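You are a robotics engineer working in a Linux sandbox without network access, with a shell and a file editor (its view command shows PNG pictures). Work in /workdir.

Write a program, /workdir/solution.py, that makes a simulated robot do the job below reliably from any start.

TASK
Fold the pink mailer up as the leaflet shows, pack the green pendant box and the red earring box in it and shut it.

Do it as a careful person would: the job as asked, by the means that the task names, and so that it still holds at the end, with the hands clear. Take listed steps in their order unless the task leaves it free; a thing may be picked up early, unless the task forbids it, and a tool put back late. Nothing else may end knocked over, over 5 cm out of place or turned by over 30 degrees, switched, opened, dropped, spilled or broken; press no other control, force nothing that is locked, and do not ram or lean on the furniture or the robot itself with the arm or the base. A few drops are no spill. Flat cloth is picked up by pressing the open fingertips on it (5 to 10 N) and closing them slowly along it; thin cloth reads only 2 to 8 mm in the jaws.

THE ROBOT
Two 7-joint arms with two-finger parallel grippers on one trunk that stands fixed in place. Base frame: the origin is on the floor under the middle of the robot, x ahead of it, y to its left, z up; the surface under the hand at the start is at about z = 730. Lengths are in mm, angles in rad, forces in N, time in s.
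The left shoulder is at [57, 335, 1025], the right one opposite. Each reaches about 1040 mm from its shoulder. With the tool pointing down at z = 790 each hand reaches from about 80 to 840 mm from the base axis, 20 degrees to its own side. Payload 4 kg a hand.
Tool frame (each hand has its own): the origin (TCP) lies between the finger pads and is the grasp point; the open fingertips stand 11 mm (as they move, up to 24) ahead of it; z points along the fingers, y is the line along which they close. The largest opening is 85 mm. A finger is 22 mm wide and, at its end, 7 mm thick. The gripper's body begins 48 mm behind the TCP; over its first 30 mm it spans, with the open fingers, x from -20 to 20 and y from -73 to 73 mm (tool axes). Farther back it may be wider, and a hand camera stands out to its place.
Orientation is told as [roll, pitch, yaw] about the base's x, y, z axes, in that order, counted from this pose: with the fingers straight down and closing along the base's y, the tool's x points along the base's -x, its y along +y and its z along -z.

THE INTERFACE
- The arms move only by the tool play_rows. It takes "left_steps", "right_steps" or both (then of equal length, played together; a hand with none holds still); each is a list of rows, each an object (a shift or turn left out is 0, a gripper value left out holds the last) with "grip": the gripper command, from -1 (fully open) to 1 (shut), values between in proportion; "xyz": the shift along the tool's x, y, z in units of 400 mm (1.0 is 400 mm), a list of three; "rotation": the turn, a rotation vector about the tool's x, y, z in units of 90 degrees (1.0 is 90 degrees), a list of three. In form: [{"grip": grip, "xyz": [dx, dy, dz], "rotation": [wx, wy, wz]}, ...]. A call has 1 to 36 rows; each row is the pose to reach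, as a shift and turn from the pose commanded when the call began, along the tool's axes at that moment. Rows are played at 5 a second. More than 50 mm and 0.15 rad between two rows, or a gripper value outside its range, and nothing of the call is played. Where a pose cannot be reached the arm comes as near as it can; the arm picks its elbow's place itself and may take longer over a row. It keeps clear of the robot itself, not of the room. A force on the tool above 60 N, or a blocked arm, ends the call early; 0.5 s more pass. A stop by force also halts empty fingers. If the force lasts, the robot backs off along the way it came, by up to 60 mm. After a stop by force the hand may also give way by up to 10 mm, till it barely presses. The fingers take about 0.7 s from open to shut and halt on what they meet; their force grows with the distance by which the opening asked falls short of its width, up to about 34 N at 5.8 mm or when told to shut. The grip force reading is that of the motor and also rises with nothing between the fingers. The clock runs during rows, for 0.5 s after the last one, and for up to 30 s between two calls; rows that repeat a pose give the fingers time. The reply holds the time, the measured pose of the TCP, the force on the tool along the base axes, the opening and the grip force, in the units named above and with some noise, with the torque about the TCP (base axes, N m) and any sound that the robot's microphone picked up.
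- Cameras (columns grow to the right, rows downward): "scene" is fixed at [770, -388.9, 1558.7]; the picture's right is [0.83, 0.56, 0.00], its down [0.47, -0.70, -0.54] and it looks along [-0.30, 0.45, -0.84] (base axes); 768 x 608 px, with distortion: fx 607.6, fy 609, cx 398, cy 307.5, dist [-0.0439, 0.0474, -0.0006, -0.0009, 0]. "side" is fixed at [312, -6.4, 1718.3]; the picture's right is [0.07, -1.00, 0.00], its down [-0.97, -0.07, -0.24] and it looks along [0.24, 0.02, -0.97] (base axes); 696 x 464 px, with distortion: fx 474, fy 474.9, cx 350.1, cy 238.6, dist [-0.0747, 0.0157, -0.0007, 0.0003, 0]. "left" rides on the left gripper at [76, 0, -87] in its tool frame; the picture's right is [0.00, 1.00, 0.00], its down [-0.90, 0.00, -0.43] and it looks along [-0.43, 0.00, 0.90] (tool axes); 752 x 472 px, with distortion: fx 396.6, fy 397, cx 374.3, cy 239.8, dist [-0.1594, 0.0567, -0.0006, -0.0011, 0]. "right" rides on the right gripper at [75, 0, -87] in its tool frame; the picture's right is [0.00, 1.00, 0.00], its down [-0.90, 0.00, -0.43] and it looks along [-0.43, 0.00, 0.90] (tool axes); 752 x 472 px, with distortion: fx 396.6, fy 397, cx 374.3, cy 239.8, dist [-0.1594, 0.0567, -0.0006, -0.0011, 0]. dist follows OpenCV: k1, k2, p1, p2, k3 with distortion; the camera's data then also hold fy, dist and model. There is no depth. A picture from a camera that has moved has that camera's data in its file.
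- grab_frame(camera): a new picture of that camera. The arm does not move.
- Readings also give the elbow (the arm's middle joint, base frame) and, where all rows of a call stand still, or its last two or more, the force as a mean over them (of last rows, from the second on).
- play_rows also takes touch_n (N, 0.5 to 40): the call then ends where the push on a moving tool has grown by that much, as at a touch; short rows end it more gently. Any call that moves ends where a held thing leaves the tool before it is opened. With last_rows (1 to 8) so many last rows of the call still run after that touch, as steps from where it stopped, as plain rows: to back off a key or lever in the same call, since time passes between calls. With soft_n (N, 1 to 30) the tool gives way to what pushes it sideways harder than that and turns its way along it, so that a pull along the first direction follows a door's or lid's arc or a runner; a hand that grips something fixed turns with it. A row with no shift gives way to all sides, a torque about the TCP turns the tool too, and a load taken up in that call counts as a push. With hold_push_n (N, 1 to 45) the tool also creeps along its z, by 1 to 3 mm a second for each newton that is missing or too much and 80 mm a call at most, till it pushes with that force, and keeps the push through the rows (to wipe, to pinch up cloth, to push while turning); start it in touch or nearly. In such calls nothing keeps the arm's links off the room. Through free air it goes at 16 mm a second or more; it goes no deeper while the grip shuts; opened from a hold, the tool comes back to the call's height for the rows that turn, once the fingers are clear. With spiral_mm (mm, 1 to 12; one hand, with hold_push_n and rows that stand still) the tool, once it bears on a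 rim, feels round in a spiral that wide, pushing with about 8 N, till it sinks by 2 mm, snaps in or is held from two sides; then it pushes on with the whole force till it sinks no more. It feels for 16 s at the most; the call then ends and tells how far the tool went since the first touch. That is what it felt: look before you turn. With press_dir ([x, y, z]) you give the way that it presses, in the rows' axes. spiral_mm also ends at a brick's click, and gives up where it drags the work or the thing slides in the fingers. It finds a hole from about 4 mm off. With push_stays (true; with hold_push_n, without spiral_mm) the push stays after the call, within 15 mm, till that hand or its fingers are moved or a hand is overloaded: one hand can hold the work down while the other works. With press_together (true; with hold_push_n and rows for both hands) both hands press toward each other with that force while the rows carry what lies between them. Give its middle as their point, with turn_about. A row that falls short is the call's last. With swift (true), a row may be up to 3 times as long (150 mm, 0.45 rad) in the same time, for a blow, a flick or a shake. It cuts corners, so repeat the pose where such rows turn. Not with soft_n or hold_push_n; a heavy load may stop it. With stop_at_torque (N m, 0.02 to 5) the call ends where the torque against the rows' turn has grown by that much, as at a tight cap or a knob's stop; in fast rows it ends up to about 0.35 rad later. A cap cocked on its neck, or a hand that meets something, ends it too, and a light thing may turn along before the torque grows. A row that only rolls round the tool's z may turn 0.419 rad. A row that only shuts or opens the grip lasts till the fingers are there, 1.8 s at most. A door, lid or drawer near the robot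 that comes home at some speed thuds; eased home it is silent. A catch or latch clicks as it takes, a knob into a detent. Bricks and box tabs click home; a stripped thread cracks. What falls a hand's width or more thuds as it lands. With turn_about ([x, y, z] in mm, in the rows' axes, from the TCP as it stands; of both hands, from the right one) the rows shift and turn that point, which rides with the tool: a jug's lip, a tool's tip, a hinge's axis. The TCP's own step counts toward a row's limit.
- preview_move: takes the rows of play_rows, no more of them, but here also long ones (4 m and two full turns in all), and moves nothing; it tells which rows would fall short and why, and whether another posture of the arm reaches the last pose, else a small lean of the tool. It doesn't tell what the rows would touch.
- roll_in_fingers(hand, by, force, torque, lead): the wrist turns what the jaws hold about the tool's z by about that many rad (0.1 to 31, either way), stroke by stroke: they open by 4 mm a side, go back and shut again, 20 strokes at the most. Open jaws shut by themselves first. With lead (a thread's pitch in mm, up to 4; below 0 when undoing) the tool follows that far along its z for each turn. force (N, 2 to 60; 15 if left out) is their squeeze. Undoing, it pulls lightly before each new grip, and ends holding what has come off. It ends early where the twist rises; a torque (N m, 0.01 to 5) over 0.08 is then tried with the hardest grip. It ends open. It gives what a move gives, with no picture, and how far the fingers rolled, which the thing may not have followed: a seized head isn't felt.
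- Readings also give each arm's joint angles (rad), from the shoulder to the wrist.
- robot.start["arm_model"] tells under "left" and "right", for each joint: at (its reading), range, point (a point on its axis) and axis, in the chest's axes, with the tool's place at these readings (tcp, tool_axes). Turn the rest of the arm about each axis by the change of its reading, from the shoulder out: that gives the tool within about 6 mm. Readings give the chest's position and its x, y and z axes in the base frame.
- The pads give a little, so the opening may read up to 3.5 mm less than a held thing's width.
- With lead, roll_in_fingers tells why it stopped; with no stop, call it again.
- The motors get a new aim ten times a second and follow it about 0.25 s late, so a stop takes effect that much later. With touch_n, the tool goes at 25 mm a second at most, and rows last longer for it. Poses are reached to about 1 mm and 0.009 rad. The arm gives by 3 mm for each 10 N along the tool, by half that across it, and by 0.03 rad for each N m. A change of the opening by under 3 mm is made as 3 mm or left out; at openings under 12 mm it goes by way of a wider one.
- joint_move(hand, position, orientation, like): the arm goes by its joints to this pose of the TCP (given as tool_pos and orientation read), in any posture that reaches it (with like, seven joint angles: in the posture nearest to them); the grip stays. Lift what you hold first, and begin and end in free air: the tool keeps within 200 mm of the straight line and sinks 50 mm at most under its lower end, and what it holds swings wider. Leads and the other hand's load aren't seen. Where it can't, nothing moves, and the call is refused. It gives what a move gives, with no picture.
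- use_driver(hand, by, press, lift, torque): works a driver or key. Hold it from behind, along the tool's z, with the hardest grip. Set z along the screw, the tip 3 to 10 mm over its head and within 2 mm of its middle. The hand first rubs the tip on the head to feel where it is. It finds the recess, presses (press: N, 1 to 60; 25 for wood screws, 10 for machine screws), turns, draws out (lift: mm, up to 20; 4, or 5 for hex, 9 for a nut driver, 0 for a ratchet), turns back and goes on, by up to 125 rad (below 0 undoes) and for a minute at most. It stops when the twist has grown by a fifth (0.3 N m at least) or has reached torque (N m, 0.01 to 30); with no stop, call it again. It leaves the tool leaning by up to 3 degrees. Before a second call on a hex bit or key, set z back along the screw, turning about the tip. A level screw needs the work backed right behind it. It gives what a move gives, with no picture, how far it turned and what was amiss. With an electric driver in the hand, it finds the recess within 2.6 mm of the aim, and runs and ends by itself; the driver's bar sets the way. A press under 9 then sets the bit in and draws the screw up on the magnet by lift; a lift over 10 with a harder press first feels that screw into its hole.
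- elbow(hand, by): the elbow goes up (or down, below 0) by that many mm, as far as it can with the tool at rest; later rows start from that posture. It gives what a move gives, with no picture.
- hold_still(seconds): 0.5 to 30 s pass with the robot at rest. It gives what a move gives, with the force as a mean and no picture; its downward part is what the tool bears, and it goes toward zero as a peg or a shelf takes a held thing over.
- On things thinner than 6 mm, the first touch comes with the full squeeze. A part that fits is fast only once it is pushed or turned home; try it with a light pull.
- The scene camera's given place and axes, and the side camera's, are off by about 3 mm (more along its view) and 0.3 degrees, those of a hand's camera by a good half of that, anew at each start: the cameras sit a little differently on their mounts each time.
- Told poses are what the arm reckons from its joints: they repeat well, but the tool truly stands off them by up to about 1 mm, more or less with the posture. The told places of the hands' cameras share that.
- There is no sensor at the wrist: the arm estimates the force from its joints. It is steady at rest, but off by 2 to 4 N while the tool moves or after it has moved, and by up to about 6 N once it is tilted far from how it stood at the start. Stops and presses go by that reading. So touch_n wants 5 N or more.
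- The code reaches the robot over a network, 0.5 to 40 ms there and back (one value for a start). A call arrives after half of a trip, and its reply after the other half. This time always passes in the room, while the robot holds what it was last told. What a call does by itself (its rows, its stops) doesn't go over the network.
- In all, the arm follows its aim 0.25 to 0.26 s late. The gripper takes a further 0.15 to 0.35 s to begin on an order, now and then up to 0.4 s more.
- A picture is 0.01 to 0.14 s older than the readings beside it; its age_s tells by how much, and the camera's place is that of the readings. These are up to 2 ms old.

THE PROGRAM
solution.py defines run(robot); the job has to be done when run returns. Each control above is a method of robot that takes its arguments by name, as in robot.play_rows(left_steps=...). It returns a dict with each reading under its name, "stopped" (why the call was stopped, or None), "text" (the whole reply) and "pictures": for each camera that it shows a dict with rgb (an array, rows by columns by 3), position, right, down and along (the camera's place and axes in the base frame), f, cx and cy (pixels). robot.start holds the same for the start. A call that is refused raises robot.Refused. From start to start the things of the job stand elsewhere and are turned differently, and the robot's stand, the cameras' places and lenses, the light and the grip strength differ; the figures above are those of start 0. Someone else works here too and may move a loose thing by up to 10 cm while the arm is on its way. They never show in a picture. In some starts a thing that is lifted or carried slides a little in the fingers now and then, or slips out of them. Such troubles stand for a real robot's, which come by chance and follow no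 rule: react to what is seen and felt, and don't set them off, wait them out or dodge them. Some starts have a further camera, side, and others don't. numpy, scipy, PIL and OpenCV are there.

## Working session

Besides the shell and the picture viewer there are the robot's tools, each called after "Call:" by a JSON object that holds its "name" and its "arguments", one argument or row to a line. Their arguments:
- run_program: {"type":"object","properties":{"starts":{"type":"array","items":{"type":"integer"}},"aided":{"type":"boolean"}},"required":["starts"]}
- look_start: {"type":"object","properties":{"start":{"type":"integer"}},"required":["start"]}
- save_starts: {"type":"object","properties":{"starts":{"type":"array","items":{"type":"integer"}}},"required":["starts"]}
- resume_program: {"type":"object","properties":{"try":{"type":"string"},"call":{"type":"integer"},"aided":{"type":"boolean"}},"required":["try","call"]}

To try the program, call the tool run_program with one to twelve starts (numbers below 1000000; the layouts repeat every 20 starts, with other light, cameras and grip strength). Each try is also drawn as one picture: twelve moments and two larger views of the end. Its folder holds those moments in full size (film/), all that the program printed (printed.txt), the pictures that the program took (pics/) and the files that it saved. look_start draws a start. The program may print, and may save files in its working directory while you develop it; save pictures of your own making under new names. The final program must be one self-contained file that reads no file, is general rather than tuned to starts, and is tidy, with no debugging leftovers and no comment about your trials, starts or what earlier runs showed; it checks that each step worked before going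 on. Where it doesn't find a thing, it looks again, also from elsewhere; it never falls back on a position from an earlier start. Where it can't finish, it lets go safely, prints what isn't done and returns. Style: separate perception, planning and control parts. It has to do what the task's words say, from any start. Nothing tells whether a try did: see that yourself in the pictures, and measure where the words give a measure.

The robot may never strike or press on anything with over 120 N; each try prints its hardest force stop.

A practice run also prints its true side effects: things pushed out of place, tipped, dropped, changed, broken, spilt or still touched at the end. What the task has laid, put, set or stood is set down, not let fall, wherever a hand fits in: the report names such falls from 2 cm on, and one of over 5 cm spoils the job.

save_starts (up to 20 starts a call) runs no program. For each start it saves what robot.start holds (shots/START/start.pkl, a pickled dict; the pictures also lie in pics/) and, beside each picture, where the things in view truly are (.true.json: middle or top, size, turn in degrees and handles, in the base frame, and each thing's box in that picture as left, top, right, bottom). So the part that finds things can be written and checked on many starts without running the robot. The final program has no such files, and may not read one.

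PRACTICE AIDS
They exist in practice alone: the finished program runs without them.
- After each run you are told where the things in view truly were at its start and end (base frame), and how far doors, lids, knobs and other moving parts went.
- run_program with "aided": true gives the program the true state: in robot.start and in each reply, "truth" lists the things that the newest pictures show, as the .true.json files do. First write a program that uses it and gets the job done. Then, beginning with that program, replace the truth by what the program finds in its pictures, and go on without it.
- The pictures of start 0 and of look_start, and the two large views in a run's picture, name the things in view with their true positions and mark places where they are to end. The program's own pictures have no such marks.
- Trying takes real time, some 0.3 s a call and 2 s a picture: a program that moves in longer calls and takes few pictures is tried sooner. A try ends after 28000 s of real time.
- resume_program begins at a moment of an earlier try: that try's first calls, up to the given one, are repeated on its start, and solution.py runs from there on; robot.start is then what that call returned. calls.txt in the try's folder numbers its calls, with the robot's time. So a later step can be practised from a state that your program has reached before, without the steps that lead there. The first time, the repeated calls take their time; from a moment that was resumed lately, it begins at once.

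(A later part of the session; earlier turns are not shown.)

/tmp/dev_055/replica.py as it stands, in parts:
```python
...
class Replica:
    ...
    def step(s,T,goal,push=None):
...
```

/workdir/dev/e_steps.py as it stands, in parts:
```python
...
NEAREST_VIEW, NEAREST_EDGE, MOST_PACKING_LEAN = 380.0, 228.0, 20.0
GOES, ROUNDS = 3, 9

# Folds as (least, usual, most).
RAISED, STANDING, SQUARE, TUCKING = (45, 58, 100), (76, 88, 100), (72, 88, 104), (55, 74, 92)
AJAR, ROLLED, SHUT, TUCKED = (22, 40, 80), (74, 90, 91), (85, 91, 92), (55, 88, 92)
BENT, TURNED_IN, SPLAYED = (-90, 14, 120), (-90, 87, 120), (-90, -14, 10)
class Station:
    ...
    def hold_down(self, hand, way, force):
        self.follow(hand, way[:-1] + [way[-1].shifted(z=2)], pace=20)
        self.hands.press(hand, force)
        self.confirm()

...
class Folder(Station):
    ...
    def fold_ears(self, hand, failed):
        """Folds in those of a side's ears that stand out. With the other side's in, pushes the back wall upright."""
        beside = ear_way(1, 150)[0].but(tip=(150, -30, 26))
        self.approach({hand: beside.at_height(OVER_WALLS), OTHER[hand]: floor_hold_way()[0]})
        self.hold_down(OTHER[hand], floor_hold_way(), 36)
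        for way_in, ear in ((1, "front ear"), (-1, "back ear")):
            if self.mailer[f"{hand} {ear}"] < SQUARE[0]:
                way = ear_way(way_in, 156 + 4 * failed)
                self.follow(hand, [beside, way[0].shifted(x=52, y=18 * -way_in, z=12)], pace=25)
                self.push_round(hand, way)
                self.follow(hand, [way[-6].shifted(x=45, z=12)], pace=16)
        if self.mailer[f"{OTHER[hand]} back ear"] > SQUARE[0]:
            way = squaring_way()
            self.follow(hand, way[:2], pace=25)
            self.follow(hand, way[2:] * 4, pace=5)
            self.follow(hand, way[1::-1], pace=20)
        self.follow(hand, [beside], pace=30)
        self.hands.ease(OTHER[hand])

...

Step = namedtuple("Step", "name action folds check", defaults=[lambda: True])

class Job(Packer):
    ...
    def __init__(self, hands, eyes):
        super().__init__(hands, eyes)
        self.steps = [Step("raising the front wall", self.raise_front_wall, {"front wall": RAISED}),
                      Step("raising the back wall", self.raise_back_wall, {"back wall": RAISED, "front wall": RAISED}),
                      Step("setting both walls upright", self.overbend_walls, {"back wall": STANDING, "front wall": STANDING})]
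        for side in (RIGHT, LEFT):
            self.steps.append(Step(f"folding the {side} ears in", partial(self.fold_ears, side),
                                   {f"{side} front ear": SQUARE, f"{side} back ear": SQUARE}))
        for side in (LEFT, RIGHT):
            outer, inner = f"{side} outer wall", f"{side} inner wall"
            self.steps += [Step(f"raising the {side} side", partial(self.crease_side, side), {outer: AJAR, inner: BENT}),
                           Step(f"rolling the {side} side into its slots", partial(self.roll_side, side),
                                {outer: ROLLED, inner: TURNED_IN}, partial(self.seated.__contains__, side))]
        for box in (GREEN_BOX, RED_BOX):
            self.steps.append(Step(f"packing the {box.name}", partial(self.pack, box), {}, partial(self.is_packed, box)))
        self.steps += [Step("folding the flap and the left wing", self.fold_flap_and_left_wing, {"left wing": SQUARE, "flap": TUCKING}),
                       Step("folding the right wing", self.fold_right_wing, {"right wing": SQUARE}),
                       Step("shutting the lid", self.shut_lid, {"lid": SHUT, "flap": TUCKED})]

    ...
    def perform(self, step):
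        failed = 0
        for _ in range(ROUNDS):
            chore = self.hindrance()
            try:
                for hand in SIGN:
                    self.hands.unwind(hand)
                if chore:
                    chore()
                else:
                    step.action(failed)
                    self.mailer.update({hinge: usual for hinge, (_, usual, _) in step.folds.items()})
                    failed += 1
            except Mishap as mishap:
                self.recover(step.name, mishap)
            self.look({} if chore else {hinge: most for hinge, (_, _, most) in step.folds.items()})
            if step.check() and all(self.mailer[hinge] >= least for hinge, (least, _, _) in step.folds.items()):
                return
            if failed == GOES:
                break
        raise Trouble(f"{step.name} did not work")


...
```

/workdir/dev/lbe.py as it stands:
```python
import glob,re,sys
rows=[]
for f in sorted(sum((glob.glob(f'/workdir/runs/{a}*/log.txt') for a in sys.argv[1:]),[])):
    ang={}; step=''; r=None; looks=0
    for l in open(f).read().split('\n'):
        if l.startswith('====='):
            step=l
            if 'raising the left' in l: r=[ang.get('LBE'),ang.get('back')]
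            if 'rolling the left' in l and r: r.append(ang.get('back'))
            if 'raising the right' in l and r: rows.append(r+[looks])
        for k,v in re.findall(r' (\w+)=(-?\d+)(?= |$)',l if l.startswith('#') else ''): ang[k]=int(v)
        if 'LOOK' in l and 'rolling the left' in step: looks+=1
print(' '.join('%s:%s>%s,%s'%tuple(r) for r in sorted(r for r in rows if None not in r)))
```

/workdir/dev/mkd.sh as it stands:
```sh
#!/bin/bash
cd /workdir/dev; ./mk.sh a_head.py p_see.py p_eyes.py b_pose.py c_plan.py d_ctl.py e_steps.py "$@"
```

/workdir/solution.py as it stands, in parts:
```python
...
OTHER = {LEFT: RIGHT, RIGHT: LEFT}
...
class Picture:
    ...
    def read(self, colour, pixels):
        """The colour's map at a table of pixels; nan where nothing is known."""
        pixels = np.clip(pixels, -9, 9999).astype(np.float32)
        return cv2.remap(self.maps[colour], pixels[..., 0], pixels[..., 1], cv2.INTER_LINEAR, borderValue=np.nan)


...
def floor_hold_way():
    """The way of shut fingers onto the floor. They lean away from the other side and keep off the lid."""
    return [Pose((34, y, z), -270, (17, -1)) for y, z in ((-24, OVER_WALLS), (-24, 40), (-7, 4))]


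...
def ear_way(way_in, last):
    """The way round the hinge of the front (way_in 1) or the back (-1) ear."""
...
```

```bash
cd /workdir/dev; ls ../runs | tail -50 | tr '\n' ' '; echo; cat lg.sh; cat walls.py; cat rolls.py; cat dev_log.py | head -80
```

```text
055_start72 055_start73 055_start79 061_start80 061_start81 061_start82 061_start83 061_start84 061_start85 061_start86 061_start87 061_start88 061_start89 061_start90 061_start91 062_start212 062_start213 062_start214 062_start215 062_start216 062_start217 062_start218 062_start219 062_start220 062_start221 062_start222 062_start223 063_start224 063_start225 063_start226 063_start227 063_start228 063_start229 063_start230 063_start231 063_start233 063_start236 063_start245 063_start256 064_start240 064_start241 064_start242 064_start243 064_start252 064_start254 064_start255 064_start257 064_start258 064_start259 065_start243 
#!/bin/bash
# lg.sh run from to
grep -v BOX /workdir/runs/$1/log.txt | sed 's/|j[-0-9,]*\]/]/g' | awk -v A=$2 -v B=$3 '/^#/{n=substr($1,2)+0} n>=A&&n<=B' | cut -c1-${4:-190}
import glob,re,sys
from collections import Counter
C=[Counter() for _ in range(6)]; odd=[]
for f in sorted(glob.glob(f'/workdir/runs/{sys.argv[1]}*/log.txt')):
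    ang={}; step=None; row={}
    for l in open(f).read().split('\n'):
        if l.startswith('====='): step=l[6:]; row[step]=[ang.get('back'),ang.get('front'),0]
        for k,v in re.findall(r' (\w+)=(-?\d+)(?= |$)',l if l.startswith('#') else ''): ang[k]=int(v)
        if 'LOOK err' in l and step: row[step][2]+=1
    ks=['folding the right ears in','folding the left ears in','raising the left side','rolling the left side into its slots','raising the right side','rolling the right side into its slots']
    if all(k in row and row[k][0] is not None for k in ks[:4]):
        for c,k in zip(C,ks):
            if k in row: c[row[k][0]]+=1
        if row[ks[3]][2]>1 or row[ks[3]][0]<84 or row.get(ks[5],[0,0,0])[2]>1: odd.append(f.split('/')[-2]+' '+' '.join('%s/%s%s'%(row[k][0],row[k][1],'*'*(row[k][2]-1)) for k in ks if k in row))
for c,k in zip(C,ks): print(k,sorted(c.items()))
print('\n'.join(odd))
import glob,re,sys
for f in sorted(sum((glob.glob(f'/workdir/runs/{a}*/log.txt') for a in sys.argv[1:]),[])):
    ang={}; on=False; out=''
    for l in open(f).read().split('\n'):
        if l.startswith('====='): on='rolling the left' in l
        for k,v in re.findall(r' (\w+)=(-?\d+)(?= |$)',l if l.startswith('#') else ''): ang[k]=int(v)
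        if not on: continue
        if 'LOOK' in l: out+=' |'
        m=re.search(r' L\[(-?\d+),(-?\d+),(-?\d+)\|(-?\d+),(-?\d+),(-?\d+)\|w(\d+)',l)
        if m and ('click' in l or int(m[6])>14): out+=' %s(z%s F%s b%s S%s%s)'%('P' if 'press_home' in l else 'Q',m[3],m[6],ang.get('back'),ang.get('LS'),' c'*l.count('click'))
    if out: print(f.split('/')[-2].replace('_start','_'),out)


import pickle, sys, time
NAMES = {'front wall': 'front wall', 'back wall': 'back wall', 'lid': 'lid', 'tuck flap': 'flap'}
for _s in SIGN:
    for _a, _b in (('front ear',) * 2, ('back ear',) * 2, ('outer wall',) * 2, ('wall top', 'strip'), ('inner wall',) * 2, ('lid wing', 'wing')): NAMES[f'{_s} {_a}'] = f'{_s} {_b}'
ab = lambda n: {'front wall': 'front', 'back wall': 'back'}.get(n) or (''.join(w[0] for w in n.replace(' wall', '').split()).upper() if ' ' in n else n)
fmt = lambda v, d=0: ','.join(f'{x:.{d}f}' for x in v)
LOG = open('log.txt', 'w', buffering=1)
def log(*a): print(*a, file=LOG)
def where():
    f, out = sys._getframe(2), []
    while f:
        if f.f_code.co_name not in ('do', 'perform', 'call', 'play', 'move', 'move_both', 'follow', 'run', 'g', '<listcomp>', '<dictcomp>', 'take', 'note') and f.f_globals is globals(): out.append((f.f_code.co_name, f.f_lineno))
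        f = f.f_back
    return f'{out[-1][0]}:{out[-1][1]}' + ('/' + out[0][0] if len(out) > 1 else '') if out else '?'
class Spy:
    def __init__(s, robot):
        s.r, s.start, s.Refused, s.truth, s.fresh, s.n, s.prev, s.job, s.pics, s.lastplace = robot, robot.start, robot.Refused, {}, {}, 0, {}, None, 0, {}; s.note(robot.start)
    def note(s, r):
        t = r.get('truth')
        if t:
            if isinstance(t, dict): t = t.get('things', [])
            s.fresh = {x['name']: x for x in t}; s.truth.update(s.fresh)
        s.t = r.get('t', getattr(s, 't', 0))
        return r
    def angles(s): return {NAMES[n[12:]]: t['now'] for n, t in s.truth.items() if n.startswith('pink mailer ') and n[12:] in NAMES}
    def place(s, n='pink mailer'):
        if n not in s.truth: return vec(0, 0, 0)
        t = s.truth[n]; return vec(*from_base(t['centre'])[:2], (t['yaw'] + 270) % 360 - 180)
    def state(s): return state_at(s.place(), s.angles())
    def __getattr__(s, n):
        f = getattr(s.r, n)
        def g(**k):
            r = s.note(f(**k)); s.n += 1
            if n == 'grab_frame': s.pics += 1; return r
            ex = [l[:110] for l in r.get('text', '').split('\n') if any(w in l for w in ('heard', 'short', 'reach'))]
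            P = s.place(); R = spin(-P[2]); o = ''
            for h in SIGN:
                if n in ('hold_still', 'joint_move') or h + '_steps' in k or abs(r[h + '_ft_force'][2]) > 8:
                    a = TO_BENCH @ Rotation.from_euler('xyz', r[h + '_orientation']).as_matrix() @ np.diag([-1., 1, -1]); w = min(max(r[h + '_width'], 0), 85)
                    o += f" {h[0].upper()}[{fmt(R @ (from_base(r[h + '_tool_pos']) + a[:, 2] * tip_reach(w) - vec(*P[:2], 0)))}|{fmt(R @ TO_BENCH @ r[h + '_ft_force'])}|w{w:.0f}|j{fmt(np.degrees(r[h + '_joint angles']))}]"
            ch = {m: a for m, a in sorted(s.angles().items()) if abs(a - s.prev.get(m, 0)) > 1.5}; s.prev.update(ch)
            o += ' ' + ' '.join(f'{ab(m)}={a:.0f}' for m, a in ch.items())
            for m in ('pink mailer', GREEN_BOX.name, RED_BOX.name):
                if m in s.truth and np.abs(s.place(m) - s.lastplace.get(m, 999)).max() > 1.5:
                    s.lastplace[m] = s.place(m); o += f" @{m[0]}{fmt(s.place(m))}" + (f" z{s.truth[m]['centre'][2] - 730:.0f}" if m[0] != 'p' else '') + (f" tilt{s.truth[m]['tilt']}" if s.truth[m]['tilt'] else '')
            log(f'#{s.n} t{s.t:.0f} {where()}{o}' + (f" STOP {r['stopped'][:75]}" if r.get('stopped') else '') + (f' {ex}' if ex else ''))
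            return r
        return g
class DevEyes(Eyes):
    """logs perception against the truth; with HELP it hands out the truth where perception is off"""
    def __init__(s, spy): Eyes.__init__(s, spy); s.spy, s.records, s.aided = spy, [], bool(spy.truth); s.help = HELP and s.aided
    def first_pictures(s):
        P = Eyes.first_pictures(s)
        for p in P: p.no = (0, p.camera)
        return P
    def take(s, *cameras):
        out = []
        for c in cameras: p = Eyes.take(s, c)[0]; p.no = (s.spy.pics, c); out.append(p)
        return out
    def record(s, kind, pictures, **k):
        s.records.append(dict(kind=kind, n=s.spy.n, where=where(), pics=[p.no for p in pictures], truth=dict(s.spy.state()), fresh=list(s.spy.fresh), offsets=dict(s.offsets),
                              boxes={b.name: s.spy.place(b.name) for b in (GREEN_BOX, RED_BOX)}, **k))
        pickle.dump(s.records, open('records.pkl', 'wb'))
    def calibrate(s, blank, pictures):
        s.record('calibrate', pictures, state=dict(blank)); got = Eyes.calibrate(s, blank, pictures)
        log('  CAL', None if got is None else fmt(place_of(got) - s.spy.place(), 1), [fmt(o, 2) for o in s.offsets.values()])
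        return got
    def follow_mailer(s, state, pictures, hinges, locked):
        t0 = time.process_time(); s.record('follow', pictures, state=dict(state), hinges=dict(hinges), locked=dict(locked)); got = Eyes.follow_mailer(s, state, pictures, hinges, locked); T = s.spy.state()
        if got is None: log('  LOOK none'); return T if s.help else None
        e = place_of(got) - place_of(T); bad = [m for m in list(MAILER.panels)[1:] if abs(got[m] - T[m]) > 7]
        log(f'  LOOK err {fmt(e, 1)} sup {Fit(MAILER, got, pictures, s.offsets).support():.2f}', ' '.join(f'{ab(m)}={got[m]:.0f}/{T[m]:.0f}' for m in dict.fromkeys([*hinges, *bad])), f'{time.process_time() - t0:.1f}s')
        if s.help:
            if np.abs(e).max() > 3.5: got.update(zip(PLACE, place_of(T))); print('SUB place', s.spy.n, fmt(e, 1))
            for m in hinges:
                if abs(got[m] - T[m]) > 5 and 'inner' not in m and abs(got[m] - T[m]) > 9: print('SUB', s.spy.n, ab(m), round(got[m]), round(T[m])); got[m] = T[m]
            for m in bad:
                if m not in hinges: got[m] = T[m]
```

```bash
cd /workdir/dev; python3 walls.py 061; python3 lbe.py 061; python3 rolls.py 061; f=061_start80; n=$(grep -n "folding the right ears" ../runs/$f/log.txt | head -1 | cut -d: -f1); m=$(grep -n "raising the right side" ../runs/$f/log.txt | head -1 | cut -d: -f1); sed -n "${n},${m}p" ../runs/$f/log.txt | grep -v BOX | sed 's/|j[-0-9,]*\]/]/g' | cut -c1-170
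```

```text
folding the right ears in [(85, 5), (86, 7)]
folding the left ears in [(74, 1), (76, 3), (77, 1), (78, 2), (79, 4), (80, 1)]
raising the left side [(85, 1), (86, 8), (87, 3)]
rolling the left side into its slots [(82, 1), (84, 2), (85, 2), (86, 6), (87, 1)]
raising the right side [(87, 1), (88, 11)]
rolling the right side into its slots [(88, 12)]
061_start80 85/88 79/79 86/79 86/79* 88/90 88/87
061_start82 85/89 76/82 85/82 85/82* 88/90 88/88
061_start83 86/88 80/77 87/79 82/79* 88/90 88/88
061_start86 86/88 79/79 86/79 84/79* 88/90 88/88
061_start88 85/89 76/82 86/80 86/80* 88/90 88/88
061_start91 86/88 78/80 87/78 85/78* 88/90* 88/88
82:87>82,2 83:86>84,2 83:87>85,2 84:86>84,1 85:86>86,1 86:85>85,2 86:86>86,1 87:86>86,1 88:86>86,2 88:86>86,2 88:87>87,1 90:86>86,1
061_80  Q(z4 F34 b81 S78) | Q(z10 F4 b88 S81 c c) Q(z7 F41 b88 S83) P(z67 F35 b88 S94) |
061_81  Q(z3 F33 b86 S82 c c) P(z67 F32 b88 S94) |
061_82  Q(z5 F32 b82 S76) | Q(z9 F40 b82 S81 c c) P(z67 F29 b88 S94) |
061_83  Q(z8 F43 b80 S71) | Q(z9 F47 b80 S74) P(z68 F35 b82 S84 c c) P(z67 F45 b88 S94) |
061_84  Q(z6 F37 b86 S82 c c) P(z67 F33 b88 S94) |
061_85  Q(z5 F42 b86 S84 c c) P(z67 F37 b88 S94) |
061_86  Q(z4 F31 b82 S74) | Q(z11 F2 b88 S81 c c) Q(z4 F30 b88 S81) P(z67 F28 b88 S94) |
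061_87  Q(z3 F33 b87 S82 c c) P(z67 F34 b87 S94) |
061_88  Q(z3 F32 b83 S76) | Q(z3 F35 b83 S79) P(z68 F35 b83 S87 c c) P(z67 F48 b88 S94) |
061_89  Q(z3 F32 b85 S81 c c) P(z67 F31 b88 S94) |
061_90  Q(z3 F30 b82 S80 c c) P(z67 F29 b88 S94) |
061_91  Q(z5 F34 b80 S72) | Q(z6 F39 b85 S82 c c) P(z67 F30 b88 S94) |
===== folding the right ears in
#104 t206 fold_ears:1356/turn_to L[-34,-27,101|-1,-1,2|w0] R[151,-30,100|-1,1,-0|w0] 
  CONFIRM False err 0.3,-1.2,0.3 n266 m0.87
#107 t208 fold_ears:1357/hold_down L[-34,-9,7|-2,1,2|w0] 
#108 t210 fold_ears:1357/press L[-33,-10,5|-2,-4,30|w0] front=85
#109 t210 fold_ears:1357/press L[-33,-10,5|-1,0,36|w0] 
  CONFIRM False err 0.3,-1.2,0.3 n165 m0.84
#112 t213 fold_ears:1361 L[-33,-10,5|-2,-0,36|w0] R[148,-105,25|-1,1,-0|w0] 
#113 t219 fold_ears:1362/push_round L[-32,-10,5|-1,0,37|w0] R[57,-33,14|1,2,0|w0] front=79 RFE=156
#114 t224 fold_ears:1362/wait L[-32,-10,5|-2,-0,36|w0] R[57,-33,14|0,2,1|w0] 
#115 t226 fold_ears:1362/push_round L[-32,-10,5|-2,-0,38|w0] R[102,-28,13|-1,2,-1|w0] RFE=90
#116 t227 fold_ears:1363 L[-32,-10,5|-2,-0,37|w0] R[146,-28,25|-2,1,-1|w0] 
#117 t229 fold_ears:1361 L[-32,-10,5|-1,0,37|w0] R[147,106,26|-0,0,0|w0] 
#118 t234 fold_ears:1362/push_round L[-32,-10,5|-1,0,36|w0] R[56,31,14|2,0,1|w0] back=79 RBE=151
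#119 t240 fold_ears:1362/wait L[-32,-10,5|-2,0,37|w0] R[57,31,14|2,-0,1|w0] 
#120 t242 fold_ears:1362/push_round L[-32,-10,5|-2,-1,37|w0] R[101,28,13|0,1,-1|w0] RBE=87
#121 t243 fold_ears:1363 L[-32,-10,5|-2,-0,37|w0] R[145,27,26|-1,2,-2|w0] 
#122 t244 fold_ears:1369 L[-32,-10,5|-2,-0,37|w0] R[153,-30,26|-0,0,0|w0] 
#123 t245 fold_ears:1370/ease L[-33,-10,7|-1,-2,0|w0] 
#124 t250 look:1165/views L[-126,-96,293|-1,0,1|w85] R[129,-24,291|-1,-1,0|w85] 
  LOOK err 1.2,-0.9,0.2 sup 0.86 RFE=89/90 RBE=87/87 front=88/78 0.5s
===== folding the left ears in
#127 t257 fold_ears:1356/turn_to L[-148,-31,101|-2,1,3|w0] R[37,-24,99|0,-2,0|w0] 
  CONFIRM False err 1.2,-0.9,0.2 n263 m0.83
#130 t259 fold_ears:1357/hold_down R[36,-7,6|1,-0,-0|w0] 
#131 t260 fold_ears:1357/press R[36,-7,6|2,-2,27|w0] 
#132 t261 fold_ears:1357/press R[36,-7,6|3,-3,36|w0] 
  CONFIRM False err 1.2,-0.9,0.2 n151 m0.87
#135 t263 fold_ears:1361 L[-144,-107,27|-1,0,1|w0] R[36,-7,6|3,-3,36|w0] 
#136 t268 fold_ears:1362/push_round L[-52,-34,15|-3,0,3|w0] R[36,-7,6|2,-3,35|w0] LFE=159
#137 t274 fold_ears:1362/wait L[-52,-34,15|-3,0,4|w0] R[36,-7,6|2,-3,35|w0] 
#138 t276 fold_ears:1362/push_round L[-96,-30,15|-0,-0,3|w0] R[36,-7,6|2,-3,35|w0] LFE=92
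#139 t277 fold_ears:1363 L[-142,-29,27|-1,-2,1|w0] R[36,-7,6|2,-2,35|w0] 
#140 t279 fold_ears:1361 L[-145,103,27|-2,-0,2|w0] R[36,-7,6|2,-3,36|w0] 
#141 t285 fold_ears:1362/push_round L[-53,30,15|-3,-2,2|w0] R[36,-7,6|2,-3,35|w0] LBE=152
#142 t290 fold_ears:1362/wait L[-53,30,15|-2,-2,2|w0] R[36,-6,6|2,-2,35|w0] 
#143 t292 fold_ears:1362/push_round L[-97,26,15|1,-2,2|w0] R[36,-6,6|2,-2,35|w0] LBE=88
#144 t293 fold_ears:1363 L[-143,25,27|0,-0,4|w0] R[36,-6,6|2,-2,35|w0] 
#145 t295 fold_ears:1366 L[-70,92,40|-1,-1,0|w0] R[36,-6,6|2,-3,36|w0] 
#146 t298 fold_ears:1367 L[-69,65,41|-1,6,3|w0] R[35,-6,6|2,-3,35|w0] back=92 lid=-4 @p-69,411,1
#147 t300 fold_ears:1368 L[-151,96,31|-0,-1,1|w0] R[35,-6,6|1,-2,36|w0] back=86 lid=-1
#148 t302 fold_ears:1369 L[-149,-30,27|-2,-0,2|w0] R[35,-7,6|1,-2,36|w0] 
#149 t303 fold_ears:1370/ease R[37,-7,6|0,1,0|w0] 
#150 t309 look:1165/views L[-127,-93,292|-1,0,2|w85] R[129,-25,292|1,-0,0|w85] 
  LOOK err 0.8,-0.7,-0.1 sup 0.91 LFE=91/92 LBE=89/88 front=88/79 0.3s
===== raising the left side
#153 t315 crease_side:1376/turn_to L[-235,-1,100|-1,-2,1|w0] R[36,-25,100|1,-0,0|w0] 
  CONFIRM False err 0.8,-0.7,-0.1 n152 m0.73
#156 t317 crease_side:1377/hold_down R[36,-7,6|-1,-0,2|w0] 
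#157 t318 crease_side:1377/press R[36,-7,6|0,-3,32|w0] 
#158 t319 crease_side:1377/press R[36,-7,6|1,-5,43|w0] 
#159 t320 crease_side:1377/press R[36,-7,6|-0,-2,44|w0] 
  CONFIRM False err 0.8,-0.7,-0.1 n84 m0.86
#162 t322 crease_side:1379/lift_edge L[-235,-2,1|-2,-1,1|w0] R[36,-7,6|-0,-2,44|w0] 
#163 t326 crease_side:1379/push_along L[-217,-2,40|-7,-2,4|w0] R[36,-7,6|0,-2,44|w0] LI=20 LS=17
#164 t327 crease_side:1379/push_along L[-230,-2,39|-2,0,-1|w0] R[36,-7,6|0,-2,44|w0] LI=4 LS=2
#165 t329 crease_side:1379/lift_edge L[-236,1,1|-2,0,0|w0] R[36,-7,6|0,-2,44|w0] 
#166 t332 crease_side:1379/lift_edge L[-208,0,32|-6,-1,2|w0] R[36,-8,6|0,-2,44|w0] LI=31 LS=17
#167 t338 crease_side:1380 L[-88,-1,104|-2,-2,2|w0] R[36,-8,6|0,-2,44|w0] LI=41 LO=73
#168 t342 crease_side:1381/wait L[-88,-1,104|-2,-2,2|w0] R[36,-8,6|0,-2,44|w0] LS=15
#169 t344 crease_side:1382 L[-214,-0,140|-0,-1,1|w0] R[36,-8,6|0,-2,44|w0] LI=22 LS=6
#170 t348 crease_side:1384 L[-139,-5,52|-2,-2,1|w50] R[36,-8,6|0,-2,44|w0] LO=38
#171 t351 crease_side:1385 L[-95,-5,68|-3,-1,2|w16] R[36,-8,6|0,-2,44|w0] LI=14 LO=74 LS=4
#172 t356 crease_side:1386 L[-94,-5,68|-4,3,4|w3] R[36,-8,6|0,-2,44|w0] LI=2 LO=81 LS=-2
#173 t360 crease_side:1389 L[-143,-4,25|-18,-1,16|w3] R[36,-8,6|1,-2,43|w0] LFE=95 LO=18 LS=98
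#174 t365 crease_side:1392/wait L[-144,-4,25|-18,-1,16|w3] R[36,-8,5|1,-2,44|w0] 
#175 t368 crease_side:1393 L[-125,-4,54|-4,0,1|w3] R[36,-8,5|1,-2,44|w0] LFE=92 LO=50 LS=54
#176 t371 crease_side:1394 L[-177,-4,125|-1,-1,2|w45] R[35,-8,5|1,-2,43|w0] LI=10
#177 t372 crease_side:1395/ease R[35,-8,6|-0,0,1|w0] 
#178 t379 look:1165/views L[-129,-94,291|0,-3,2|w85] R[128,-28,292|1,2,0|w85] LO=39
  LOOK err 0.4,-1.5,-0.2 sup 0.96 LO=40/39 LI=13/10 0.5s
===== rolling the left side into its slots
#181 t385 roll_side:1406/turn_to L[-175,-5,125|-1,-2,2|w45] R[57,-63,110|1,2,-0|w60] 
  CONFIRM False err 0.4,-1.5,-0.2 n238 m0.91
#184 t388 roll_side:1406/pinch_front_wall R[37,-54,34|1,1,0|w3] back=83 front=90
  CONFIRM False err 0.4,-0.5,-0.2 n155 m0.89
#187 t390 roll_side:1407 L[-162,-4,68|-3,-2,1|w45] 
#188 t395 roll_side:1408 L[-69,-4,10|-2,-0,3|w32] back=81 LBE=93 LI=81 LO=90 LS=78 @p-67,411,1
#189 t397 roll_side:1409 L[-80,-4,10|-2,-0,0|w9] LBE=90 LFE=90 LI=110 LS=70
#190 t399 roll_side:1410 L[-80,-3,4|-6,-6,34|w9] LI=102 LS=78
#191 t401 roll_side:1413 L[-81,-4,7|-1,-2,1|w30] LI=101
#192 t402 roll_side:1414 L[-81,-4,85|-2,-0,1|w30] 
#193 t405 roll_side:1420/release_front_wall R[52,-59,96|-1,1,1|w60] 
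#194 t410 look:1165/views L[-129,-91,291|-2,-2,2|w85] R[127,-25,292|-1,-1,-0|w85] 
  LOOK err 0.5,-0.2,-0.2 sup 0.96 LO=89/90 LI=113/101 0.5s
#197 t416 roll_side:1406/turn_to L[-63,-5,100|-2,0,2|w45] R[57,-63,110|1,1,1|w60] 
  CONFIRM False err 0.5,-0.2,-0.2 n202 m0.98
#200 t419 roll_side:1406/pinch_front_wall R[38,-54,34|-0,2,2|w3] 
  CONFIRM False err 1.5,-0.2,-0.2 n131 m0.94
#203 t420 roll_side:1407 L[-62,-5,100|-2,1,1|w45] 
#204 t424 roll_side:1408 L[-69,-4,10|-4,-0,4|w32] back=88 LI=98 LS=81 ['heard: click, click']
#205 t425 roll_side:1409 L[-80,-4,10|-4,-2,1|w9] 
#206 t428 roll_side:1410 L[-81,-4,7|-9,-7,41|w9] LS=83
#207 t429 roll_side:1413 L[-79,-4,7|-2,-2,2|w30] LI=96
#208 t431 roll_side:1414 L[-78,-4,85|-2,-4,4|w30] 
#209 t432 roll_side:1417/press_home L[-77,-4,74|-1,-0,3|w0] 
#210 t434 roll_side:1417/press_home L[-76,-4,67|-4,-4,35|w0] LI=86 LS=94
#211 t435 roll_side:1417/press_home L[-77,-4,73|-1,-0,1|w0] 
#212 t437 roll_side:1420/release_front_wall R[54,-56,96|0,1,-0|w60]  @p-68,406,1
#213 t442 look:1165/views L[-127,-88,291|0,-1,1|w85] R[129,-22,292|1,1,-0|w85] 
  LOOK err 0.5,-0.9,-0.3 sup 0.97 LO=87/90 LI=93/86 0.5s
===== raising the right side
```

```bash
cd /workdir/dev; sed -n 80,140p dev_log.py; echo ----; cat x3.py; echo ----; cat x4.py; echo; cat d_ctl.py
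```

```text
                if m not in hinges: got[m] = T[m]
        return got
    def has_moved(s, state, pictures):
        s.record('moved', pictures, state=dict(state)); got = Eyes.has_moved(s, state, pictures); e = place_of(state) - s.spy.place(); st = Fit(MAILER, state, pictures, s.offsets).strengths(within=9)
        log(f'  CONFIRM {got} err {fmt(e, 1)} n{len(st)} m{st.mean() if len(st) else 0:.2f}'); real = np.abs(e).max() > 6
        if s.help and real != got: print('SUB moved', s.spy.n, got, fmt(e)); return real
        return got
    def find_box(s, box, pictures, centre, reach):
        s.record('box', pictures, box=box.name, centre=centre, reach=reach); got = Eyes.find_box(s, box, pictures, centre, reach); T = s.spy.place(box.name); per = 90 if box is RED_BOX else 180
        e = None if got is None else vec(*(got - T)[:2], (got[2] - T[2] + per / 2) % per - per / 2)
        log('  BOX', box.name[:3], None if e is None else fmt(e, 1))
        if s.help and (e is None or np.abs(e[:2]).max() > 6 or abs(e[2]) > 10) and False and box.name in s.spy.truth and 'lid' not in where() and 'wing' not in where():
            return T
        return got
class DevJob(Job):
    def perform(s, step):
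        log('=====', step.name); Job.perform(s, step); print(f'ok {step.name} #{s.eyes.spy.n}') if VERBOSE else 0
    def survey(s):
        Job.survey(s); log('A', s.flat_place, 'B', s.folding_place); cv2.imwrite('clutter.png', cv2.resize((255 - s.clutter[::-1] * 255.).astype(np.uint8), None, fx=2, fy=2, interpolation=0))
        pickle.dump((s.clutter, s.flat_place, s.folding_place, dict(s.eyes.offsets)), open('survey.pkl', 'wb'))
HELP, VERBOSE, RESUME = False, False, None
def run(robot):
    spy = Spy(robot); job = DevJob(Hands(spy), DevEyes(spy))
    try:
        if RESUME:
            job.clutter, job.flat_place, job.folding_place, off = pickle.load(open(f'/workdir/runs/{RESUME[0]}/survey.pkl', 'rb')); job.eyes.offsets.update(off); job.seated = set(RESUME[2])
            job.eyes.take(*SIGN); job.mailer = spy.state(); job.boxes = {b: spy.place(b.name) for b in (GREEN_BOX, RED_BOX)}; job.look({}); del job.steps[:RESUME[1]]; job.survey = lambda: 0
        job.do()
    except (Trouble, Mishap) as trouble:
        job.withdraw(); print(f"Stopped: {trouble}. #{spy.n} t{spy.t:.0f}")
    else: print(f"Done #{spy.n} t{spy.t:.0f}")
    if spy.truth: job.eyes.take(*SIGN); print(' '.join(f'{ab(m)}={a:.0f}' for m, a in sorted(spy.angles().items())), fmt(spy.place()))
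----


import os
def slot():
    for i in range(99):
        try: os.mkdir(f'/tmp/slots/{i}'); return i
        except FileExistsError: pass
DROP = {0: -10, 2: 3, 4: 18, 6: 38, 8: 62, 10: 88}.get(slot())
_set_down = DevJob.set_down
def set_down(s, box, pose):
    global DROP
    if DROP is not None and box is GREEN_BOX and 'pack' in where() and np.hypot(*(pose.tip - s.place)[:2]) < 60:
        p = s.hands.aim[RIGHT]; p = p.shifted(x=DROP + 16.5, z=8); log('FORCED DROP', DROP); print('forced drop', DROP); DROP = None
        s.hands.move(RIGHT, p, pace=25); s.hands.move(RIGHT, p.but(opening=60, squeeze=False), p.but(opening=60, squeeze=False), p, p)
        raise Mishap('dropped on purpose')
    _set_down(s, box, pose)
DevJob.set_down = set_down
----

RESUME = ('064_start243', 6, ())
_init = DevJob.__init__
def _i(s, *a): _init(s, *a); s.propped = True
DevJob.__init__ = _i
_perform = DevJob.perform
def _p(s, step):
    _perform(s, step); s.steps[1:] = []
DevJob.perform = _p


# ---------------------------------------------------------------- control

ROWS_PER_CALL = 36
ARM_GIVE = 0.5
LIGHT_TOUCH = 28.0
USUAL_POSTURE = vec(-55, 45, -105, 110, 28, 62, 90)
HALF_TURN = np.diag([-1.0, 1.0, -1.0])


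class Hands:
    """Moves the two hands along poses in the bench frame and keeps their readings."""

    def __init__(self, robot):
        self.robot = robot
        self.reading = robot.start
        self.aim = {hand: self.measured(hand) for hand in SIGN}
        self.unloaded = {}
        self.clicks = 0

    def measured(self, hand):
        turned = Rotation.from_euler("xyz", self.reading[hand + "_orientation"]).as_matrix()
        axes, opening = TO_BENCH @ turned @ HALF_TURN, self.opening(hand)
        tip = from_base(self.reading[hand + "_tool_pos"]) + axes[:, 2] * tip_reach(opening)
        bend, roll = self.posture(hand)[5:]
        return Pose(tip, SIGN[hand] * (roll + 180 * (bend < 0) - MIDDLE_TWIST), opening=opening).turned_to(axes)

    def posture(self, hand):
        return np.degrees(self.reading[hand + "_joint angles"])

    def opening(self, hand):
        return float(np.clip(self.reading[hand + "_width"], 0, FULL_OPENING))

    def force(self, hand):
        return TO_BENCH @ np.asarray(self.reading[hand + "_ft_force"], float)

    def reached(self, hand):
        """The hand's aim, moved to where the hand is."""
        aim, real = self.aim[hand], self.measured(hand)
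        tip = real.tcp + real.axes[:, 2] * tip_reach(aim.opening)
        return real.but(tip=tip, opening=aim.opening, squeeze=aim.squeeze)

    def resync(self, hand):
        self.aim[hand] = self.reached(hand)

    def settle(self):
        """With both hands in free air, makes up for any offset that they have from their aims."""
        goals = dict(self.aim)
        for hand, goal in goals.items():
            real = self.reached(hand)
            if np.linalg.norm(real.tip - goal.tip) > 2 or np.abs(real.axes - goal.axes).max() > sin(1):
                self.resync(hand)
        if any(self.aim[hand] is not goal for hand, goal in goals.items()):
            self.move_both({hand: [goal] for hand, goal in goals.items()})

    def unwind(self, hand):
        """If the arm's shoulder or wrist has turned over or is about to, so that its joints may come to their
        ends, takes the hand high up and the arm back into its usual posture."""
        posture = self.posture(hand)
        if posture[1] > 15 and np.abs(posture - USUAL_POSTURE)[:6].max() < 70:
            return
        start, high = self.aim[hand], self.aim[hand].at_height(400)
        self.move(hand, high)
        orientation = Rotation.from_matrix(TO_BENCH.T @ high.axes @ HALF_TURN).as_euler("xyz")
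        with suppress(self.robot.Refused):
            self.note(self.robot.joint_move(hand=hand, position=to_base(high.tcp).tolist(), orientation=orientation.tolist(),
                                            like=np.radians(USUAL_POSTURE).tolist()))
        self.move(hand, start)

    def note(self, reply):
        self.reading = reply
        self.clicks += sum(line.count("click") for line in reply["text"].splitlines() if line.startswith("heard"))

    def rows(self, hand, poses):
        tcp, axes = self.aim[hand].tcp, self.aim[hand].axes
        return [{"xyz": (axes.T @ (pose.tcp - tcp) / 400).tolist(),
                 "rotation": (Rotation.from_matrix(axes.T @ pose.axes).as_rotvec() / (np.pi / 2)).tolist(),
                 "grip": 1.0 if pose.squeeze else float(np.clip(1 - 2 * pose.opening / FULL_OPENING, -1, 1))}
                for pose in poses]

    def call(self, batch, options):
        """One call of the robot; tells why it was stopped, or None."""
        steps = {hand + "_steps": self.rows(hand, poses) for hand, poses in batch.items()}
        try:
            self.note(self.robot.play_rows(**steps, **options))
        except self.robot.Refused as refusal:
            raise Mishap(f"a move was refused ({refusal})") from refusal
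        self.aim.update({hand: poses[-1] for hand, poses in batch.items()})
        if self.reading["stopped"]:
            for hand in SIGN:
                self.resync(hand)
        elif "hold_push_n" in options or "hand out of reach" in self.reading["text"]:
            for hand in batch:
                self.resync(hand)
        return self.reading["stopped"]

    def play(self, poses, carrying=False, firm=False, **options):
        """Plays equally long lists of poses, one for each moving hand. Card that shifts in the fingers ends
        nothing, unless a thing is being carried, and a touch that was asked for just ends the move. Only
        a firm move may end with more than a light touch."""
        size = min(ROWS_PER_CALL, len(next(iter(poses.values()))))
        bearing = {hand: [self.aim[hand]] for hand in self.unloaded if hand not in poses}
        stopped = self.call({hand: some[:size] for hand, some in poses.items()}, options)
        if stopped and "as much as was asked" in stopped:
            return
        if stopped and (carrying or "left the tool" not in stopped):
            raise Mishap(stopped.split(";")[0])
        if stopped:
            size = int(re.search(r"row (\d+)", stopped + " row 1")[1]) - 1
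            if bearing:
                self.move_both(bearing, pace=10, firm=True)
        elif "hold_push_n" not in options and any(np.linalg.norm(self.aim[hand].tip - some[size - 1].tip) > 25 for hand, some in poses.items()):
            raise Mishap("a pose is out of reach")
        if not firm and any(np.linalg.norm(self.force(hand)) > LIGHT_TOUCH for hand in poses):
            raise Mishap("a hand met something")
        rest = {hand: some[size:] for hand, some in poses.items() if some[size:]}
        if rest:
            self.move_both(rest, carrying=carrying, firm=firm, **options)

    def move_both(self, ways, pace=45.0, turning=8.0, **options):
        """Takes each hand through its list of poses, in step, by at most pace mm and turning degrees a row."""
        last = {hand: self.aim[hand] for hand in ways}
        poses = {hand: [] for hand in ways}
        for index in range(max(len(way) for way in ways.values())):
            goal = {hand: way[min(index, len(way) - 1)] for hand, way in ways.items()}
            count = max(rows_between(last[hand], goal[hand], pace, turning) for hand in ways)
            for hand in ways:
                poses[hand] += [last[hand].toward(goal[hand], (row + 1) / count) for row in range(count)]
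            last = goal
        self.play(poses, **options)

    def move(self, hand, *way, **options):
        self.move_both({hand: way}, **options)

    def touches(self, hand, *way):
        """Goes slowly along the way; tells whether the hand was stopped by a touch."""
        self.move(hand, *way, touch_n=9)
        return bool(self.reading["stopped"])

    def press(self, hand, force):
        """From just over a surface, bears on it with that force and with next to none along it."""
        self.unloaded[hand] = self.aim[hand]
        wanted = self.force(hand) + vec(0, 0, force)
        shift = vec(*unit((SHOULDER[hand] - self.aim[hand].tip)[:2]) * 0.11 * force, -2 - 0.38 * force)
        for _ in range(4):
            self.move(hand, *[self.aim[hand].shifted(*shift)] * 2, pace=8, firm=True)
            shift = (self.force(hand) - wanted) * ARM_GIVE
            if np.linalg.norm(shift) < 2:
                break

    def drag(self, hand, x, y):
        """Takes a pressing hand along the table."""
        self.unloaded[hand] = self.unloaded[hand].shifted(x, y)
        self.move(hand, self.aim[hand].shifted(x, y), pace=8, firm=True)

    def ease(self, hand):
        """Ends a press."""
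        self.move(hand, *[self.unloaded.pop(hand)] * 2, pace=14)

    def push_along(self, hand, poses, direction, force):
        """Follows poses while pushing that way with a steady force, then backs off."""
        self.play({hand: poses}, hold_push_n=force, press_dir=(self.aim[hand].axes.T @ direction).tolist())
        self.move(hand, self.aim[hand].shifted(*-direction * (ARM_GIVE * force + 12)), pace=10)
        self.resync(hand)

    def back_out(self, hand):
        """Lets go of what the hand presses or holds, setting a box down first, and draws it back."""
        self.unloaded.pop(hand, None)
        self.move(hand, self.reached(hand), pace=15, firm=True)
        if self.aim[hand].squeeze and self.opening(hand) > 30:
            self.move(hand, self.aim[hand].at_height(3), touch_n=5, firm=True)
        pose = self.aim[hand]
        free = pose.but(opening=min(self.opening(hand) + 14, FULL_OPENING), squeeze=False) if pose.squeeze else pose
        self.move(hand, free, free, free.backed(np.clip(260 - free.tip[2], 0, 70)), pace=15)

    def wait(self, seconds):
        self.note(self.robot.hold_still(seconds=seconds))


def rows_between(start, end, pace, turning):
    shift, tilt = np.linalg.norm(end.tip - start.tip), np.linalg.norm(end.lean - start.lean)
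    twist, spread = abs(end.twist - start.twist), abs(end.opening - start.opening)
    if shift + tilt + spread < 1e-6:
        return max(1, int(np.ceil(twist / 22)))
    angle = np.hypot(twist + tilt * np.radians(np.linalg.norm(start.lean + end.lean)) / 4 * (twist > 0), tilt)
    swing = (shift + 24 * np.radians(tilt) + spread / 5) / 48
    return max(1, int(np.ceil(max(shift / pace, swing, angle / turning) - 1e-6)))
```

```bash
cd /workdir/dev; python3 - <<'E'
s=open('e_steps.py').read()
s=s.replace("GOES, ROUNDS = 3, 9\n","SPARE_ROUNDS = 6\n")
s=s.replace('''        self.hold_down(OTHER[hand], floor_hold_way(), 36)
        for way_in, ear in ((1, "front ear"), (-1, "back ear")):
            if self.mailer[f"{hand} {ear}"] < SQUARE[0]:
                way = ear_way(way_in, 156 + 4 * failed)''','''        self.hold_down(OTHER[hand], floor_hold_way(), 40)
        for way_in, ear, last in ((1, "front ear", 156), (-1, "back ear", 163)):
            if self.mailer[f"{hand} {ear}"] < SQUARE[0]:
                way = ear_way(way_in, last + 3 * failed)''')
s=s.replace('''Step = namedtuple("Step", "name action folds check", defaults=[lambda: True])''','''Step = namedtuple("Step", "name action folds check goes", defaults=[lambda: True, 3])''')
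s=s.replace('''{outer: ROLLED, inner: TURNED_IN}, partial(self.seated.__contains__, side))]''','''{outer: ROLLED, inner: TURNED_IN}, partial(self.seated.__contains__, side), goes=7)]''')
s=s.replace("for _ in range(ROUNDS):","for _ in range(step.goes + SPARE_ROUNDS):").replace("if failed == GOES:","if failed == step.goes:")
open('e_steps.py','w').write(s)
E
grep -n "GOES\|ROUNDS" *.py | grep -v "^[cesxtv][0-9]" | head; ./mkd.sh dev_log.py; python3 -c "import ast;ast.parse(open('/workdir/solution.py').read())"
```

```text
e_steps.py:8:SPARE_ROUNDS = 6
e_steps.py:590:        for _ in range(step.goes + SPARE_ROUNDS):
ok
```

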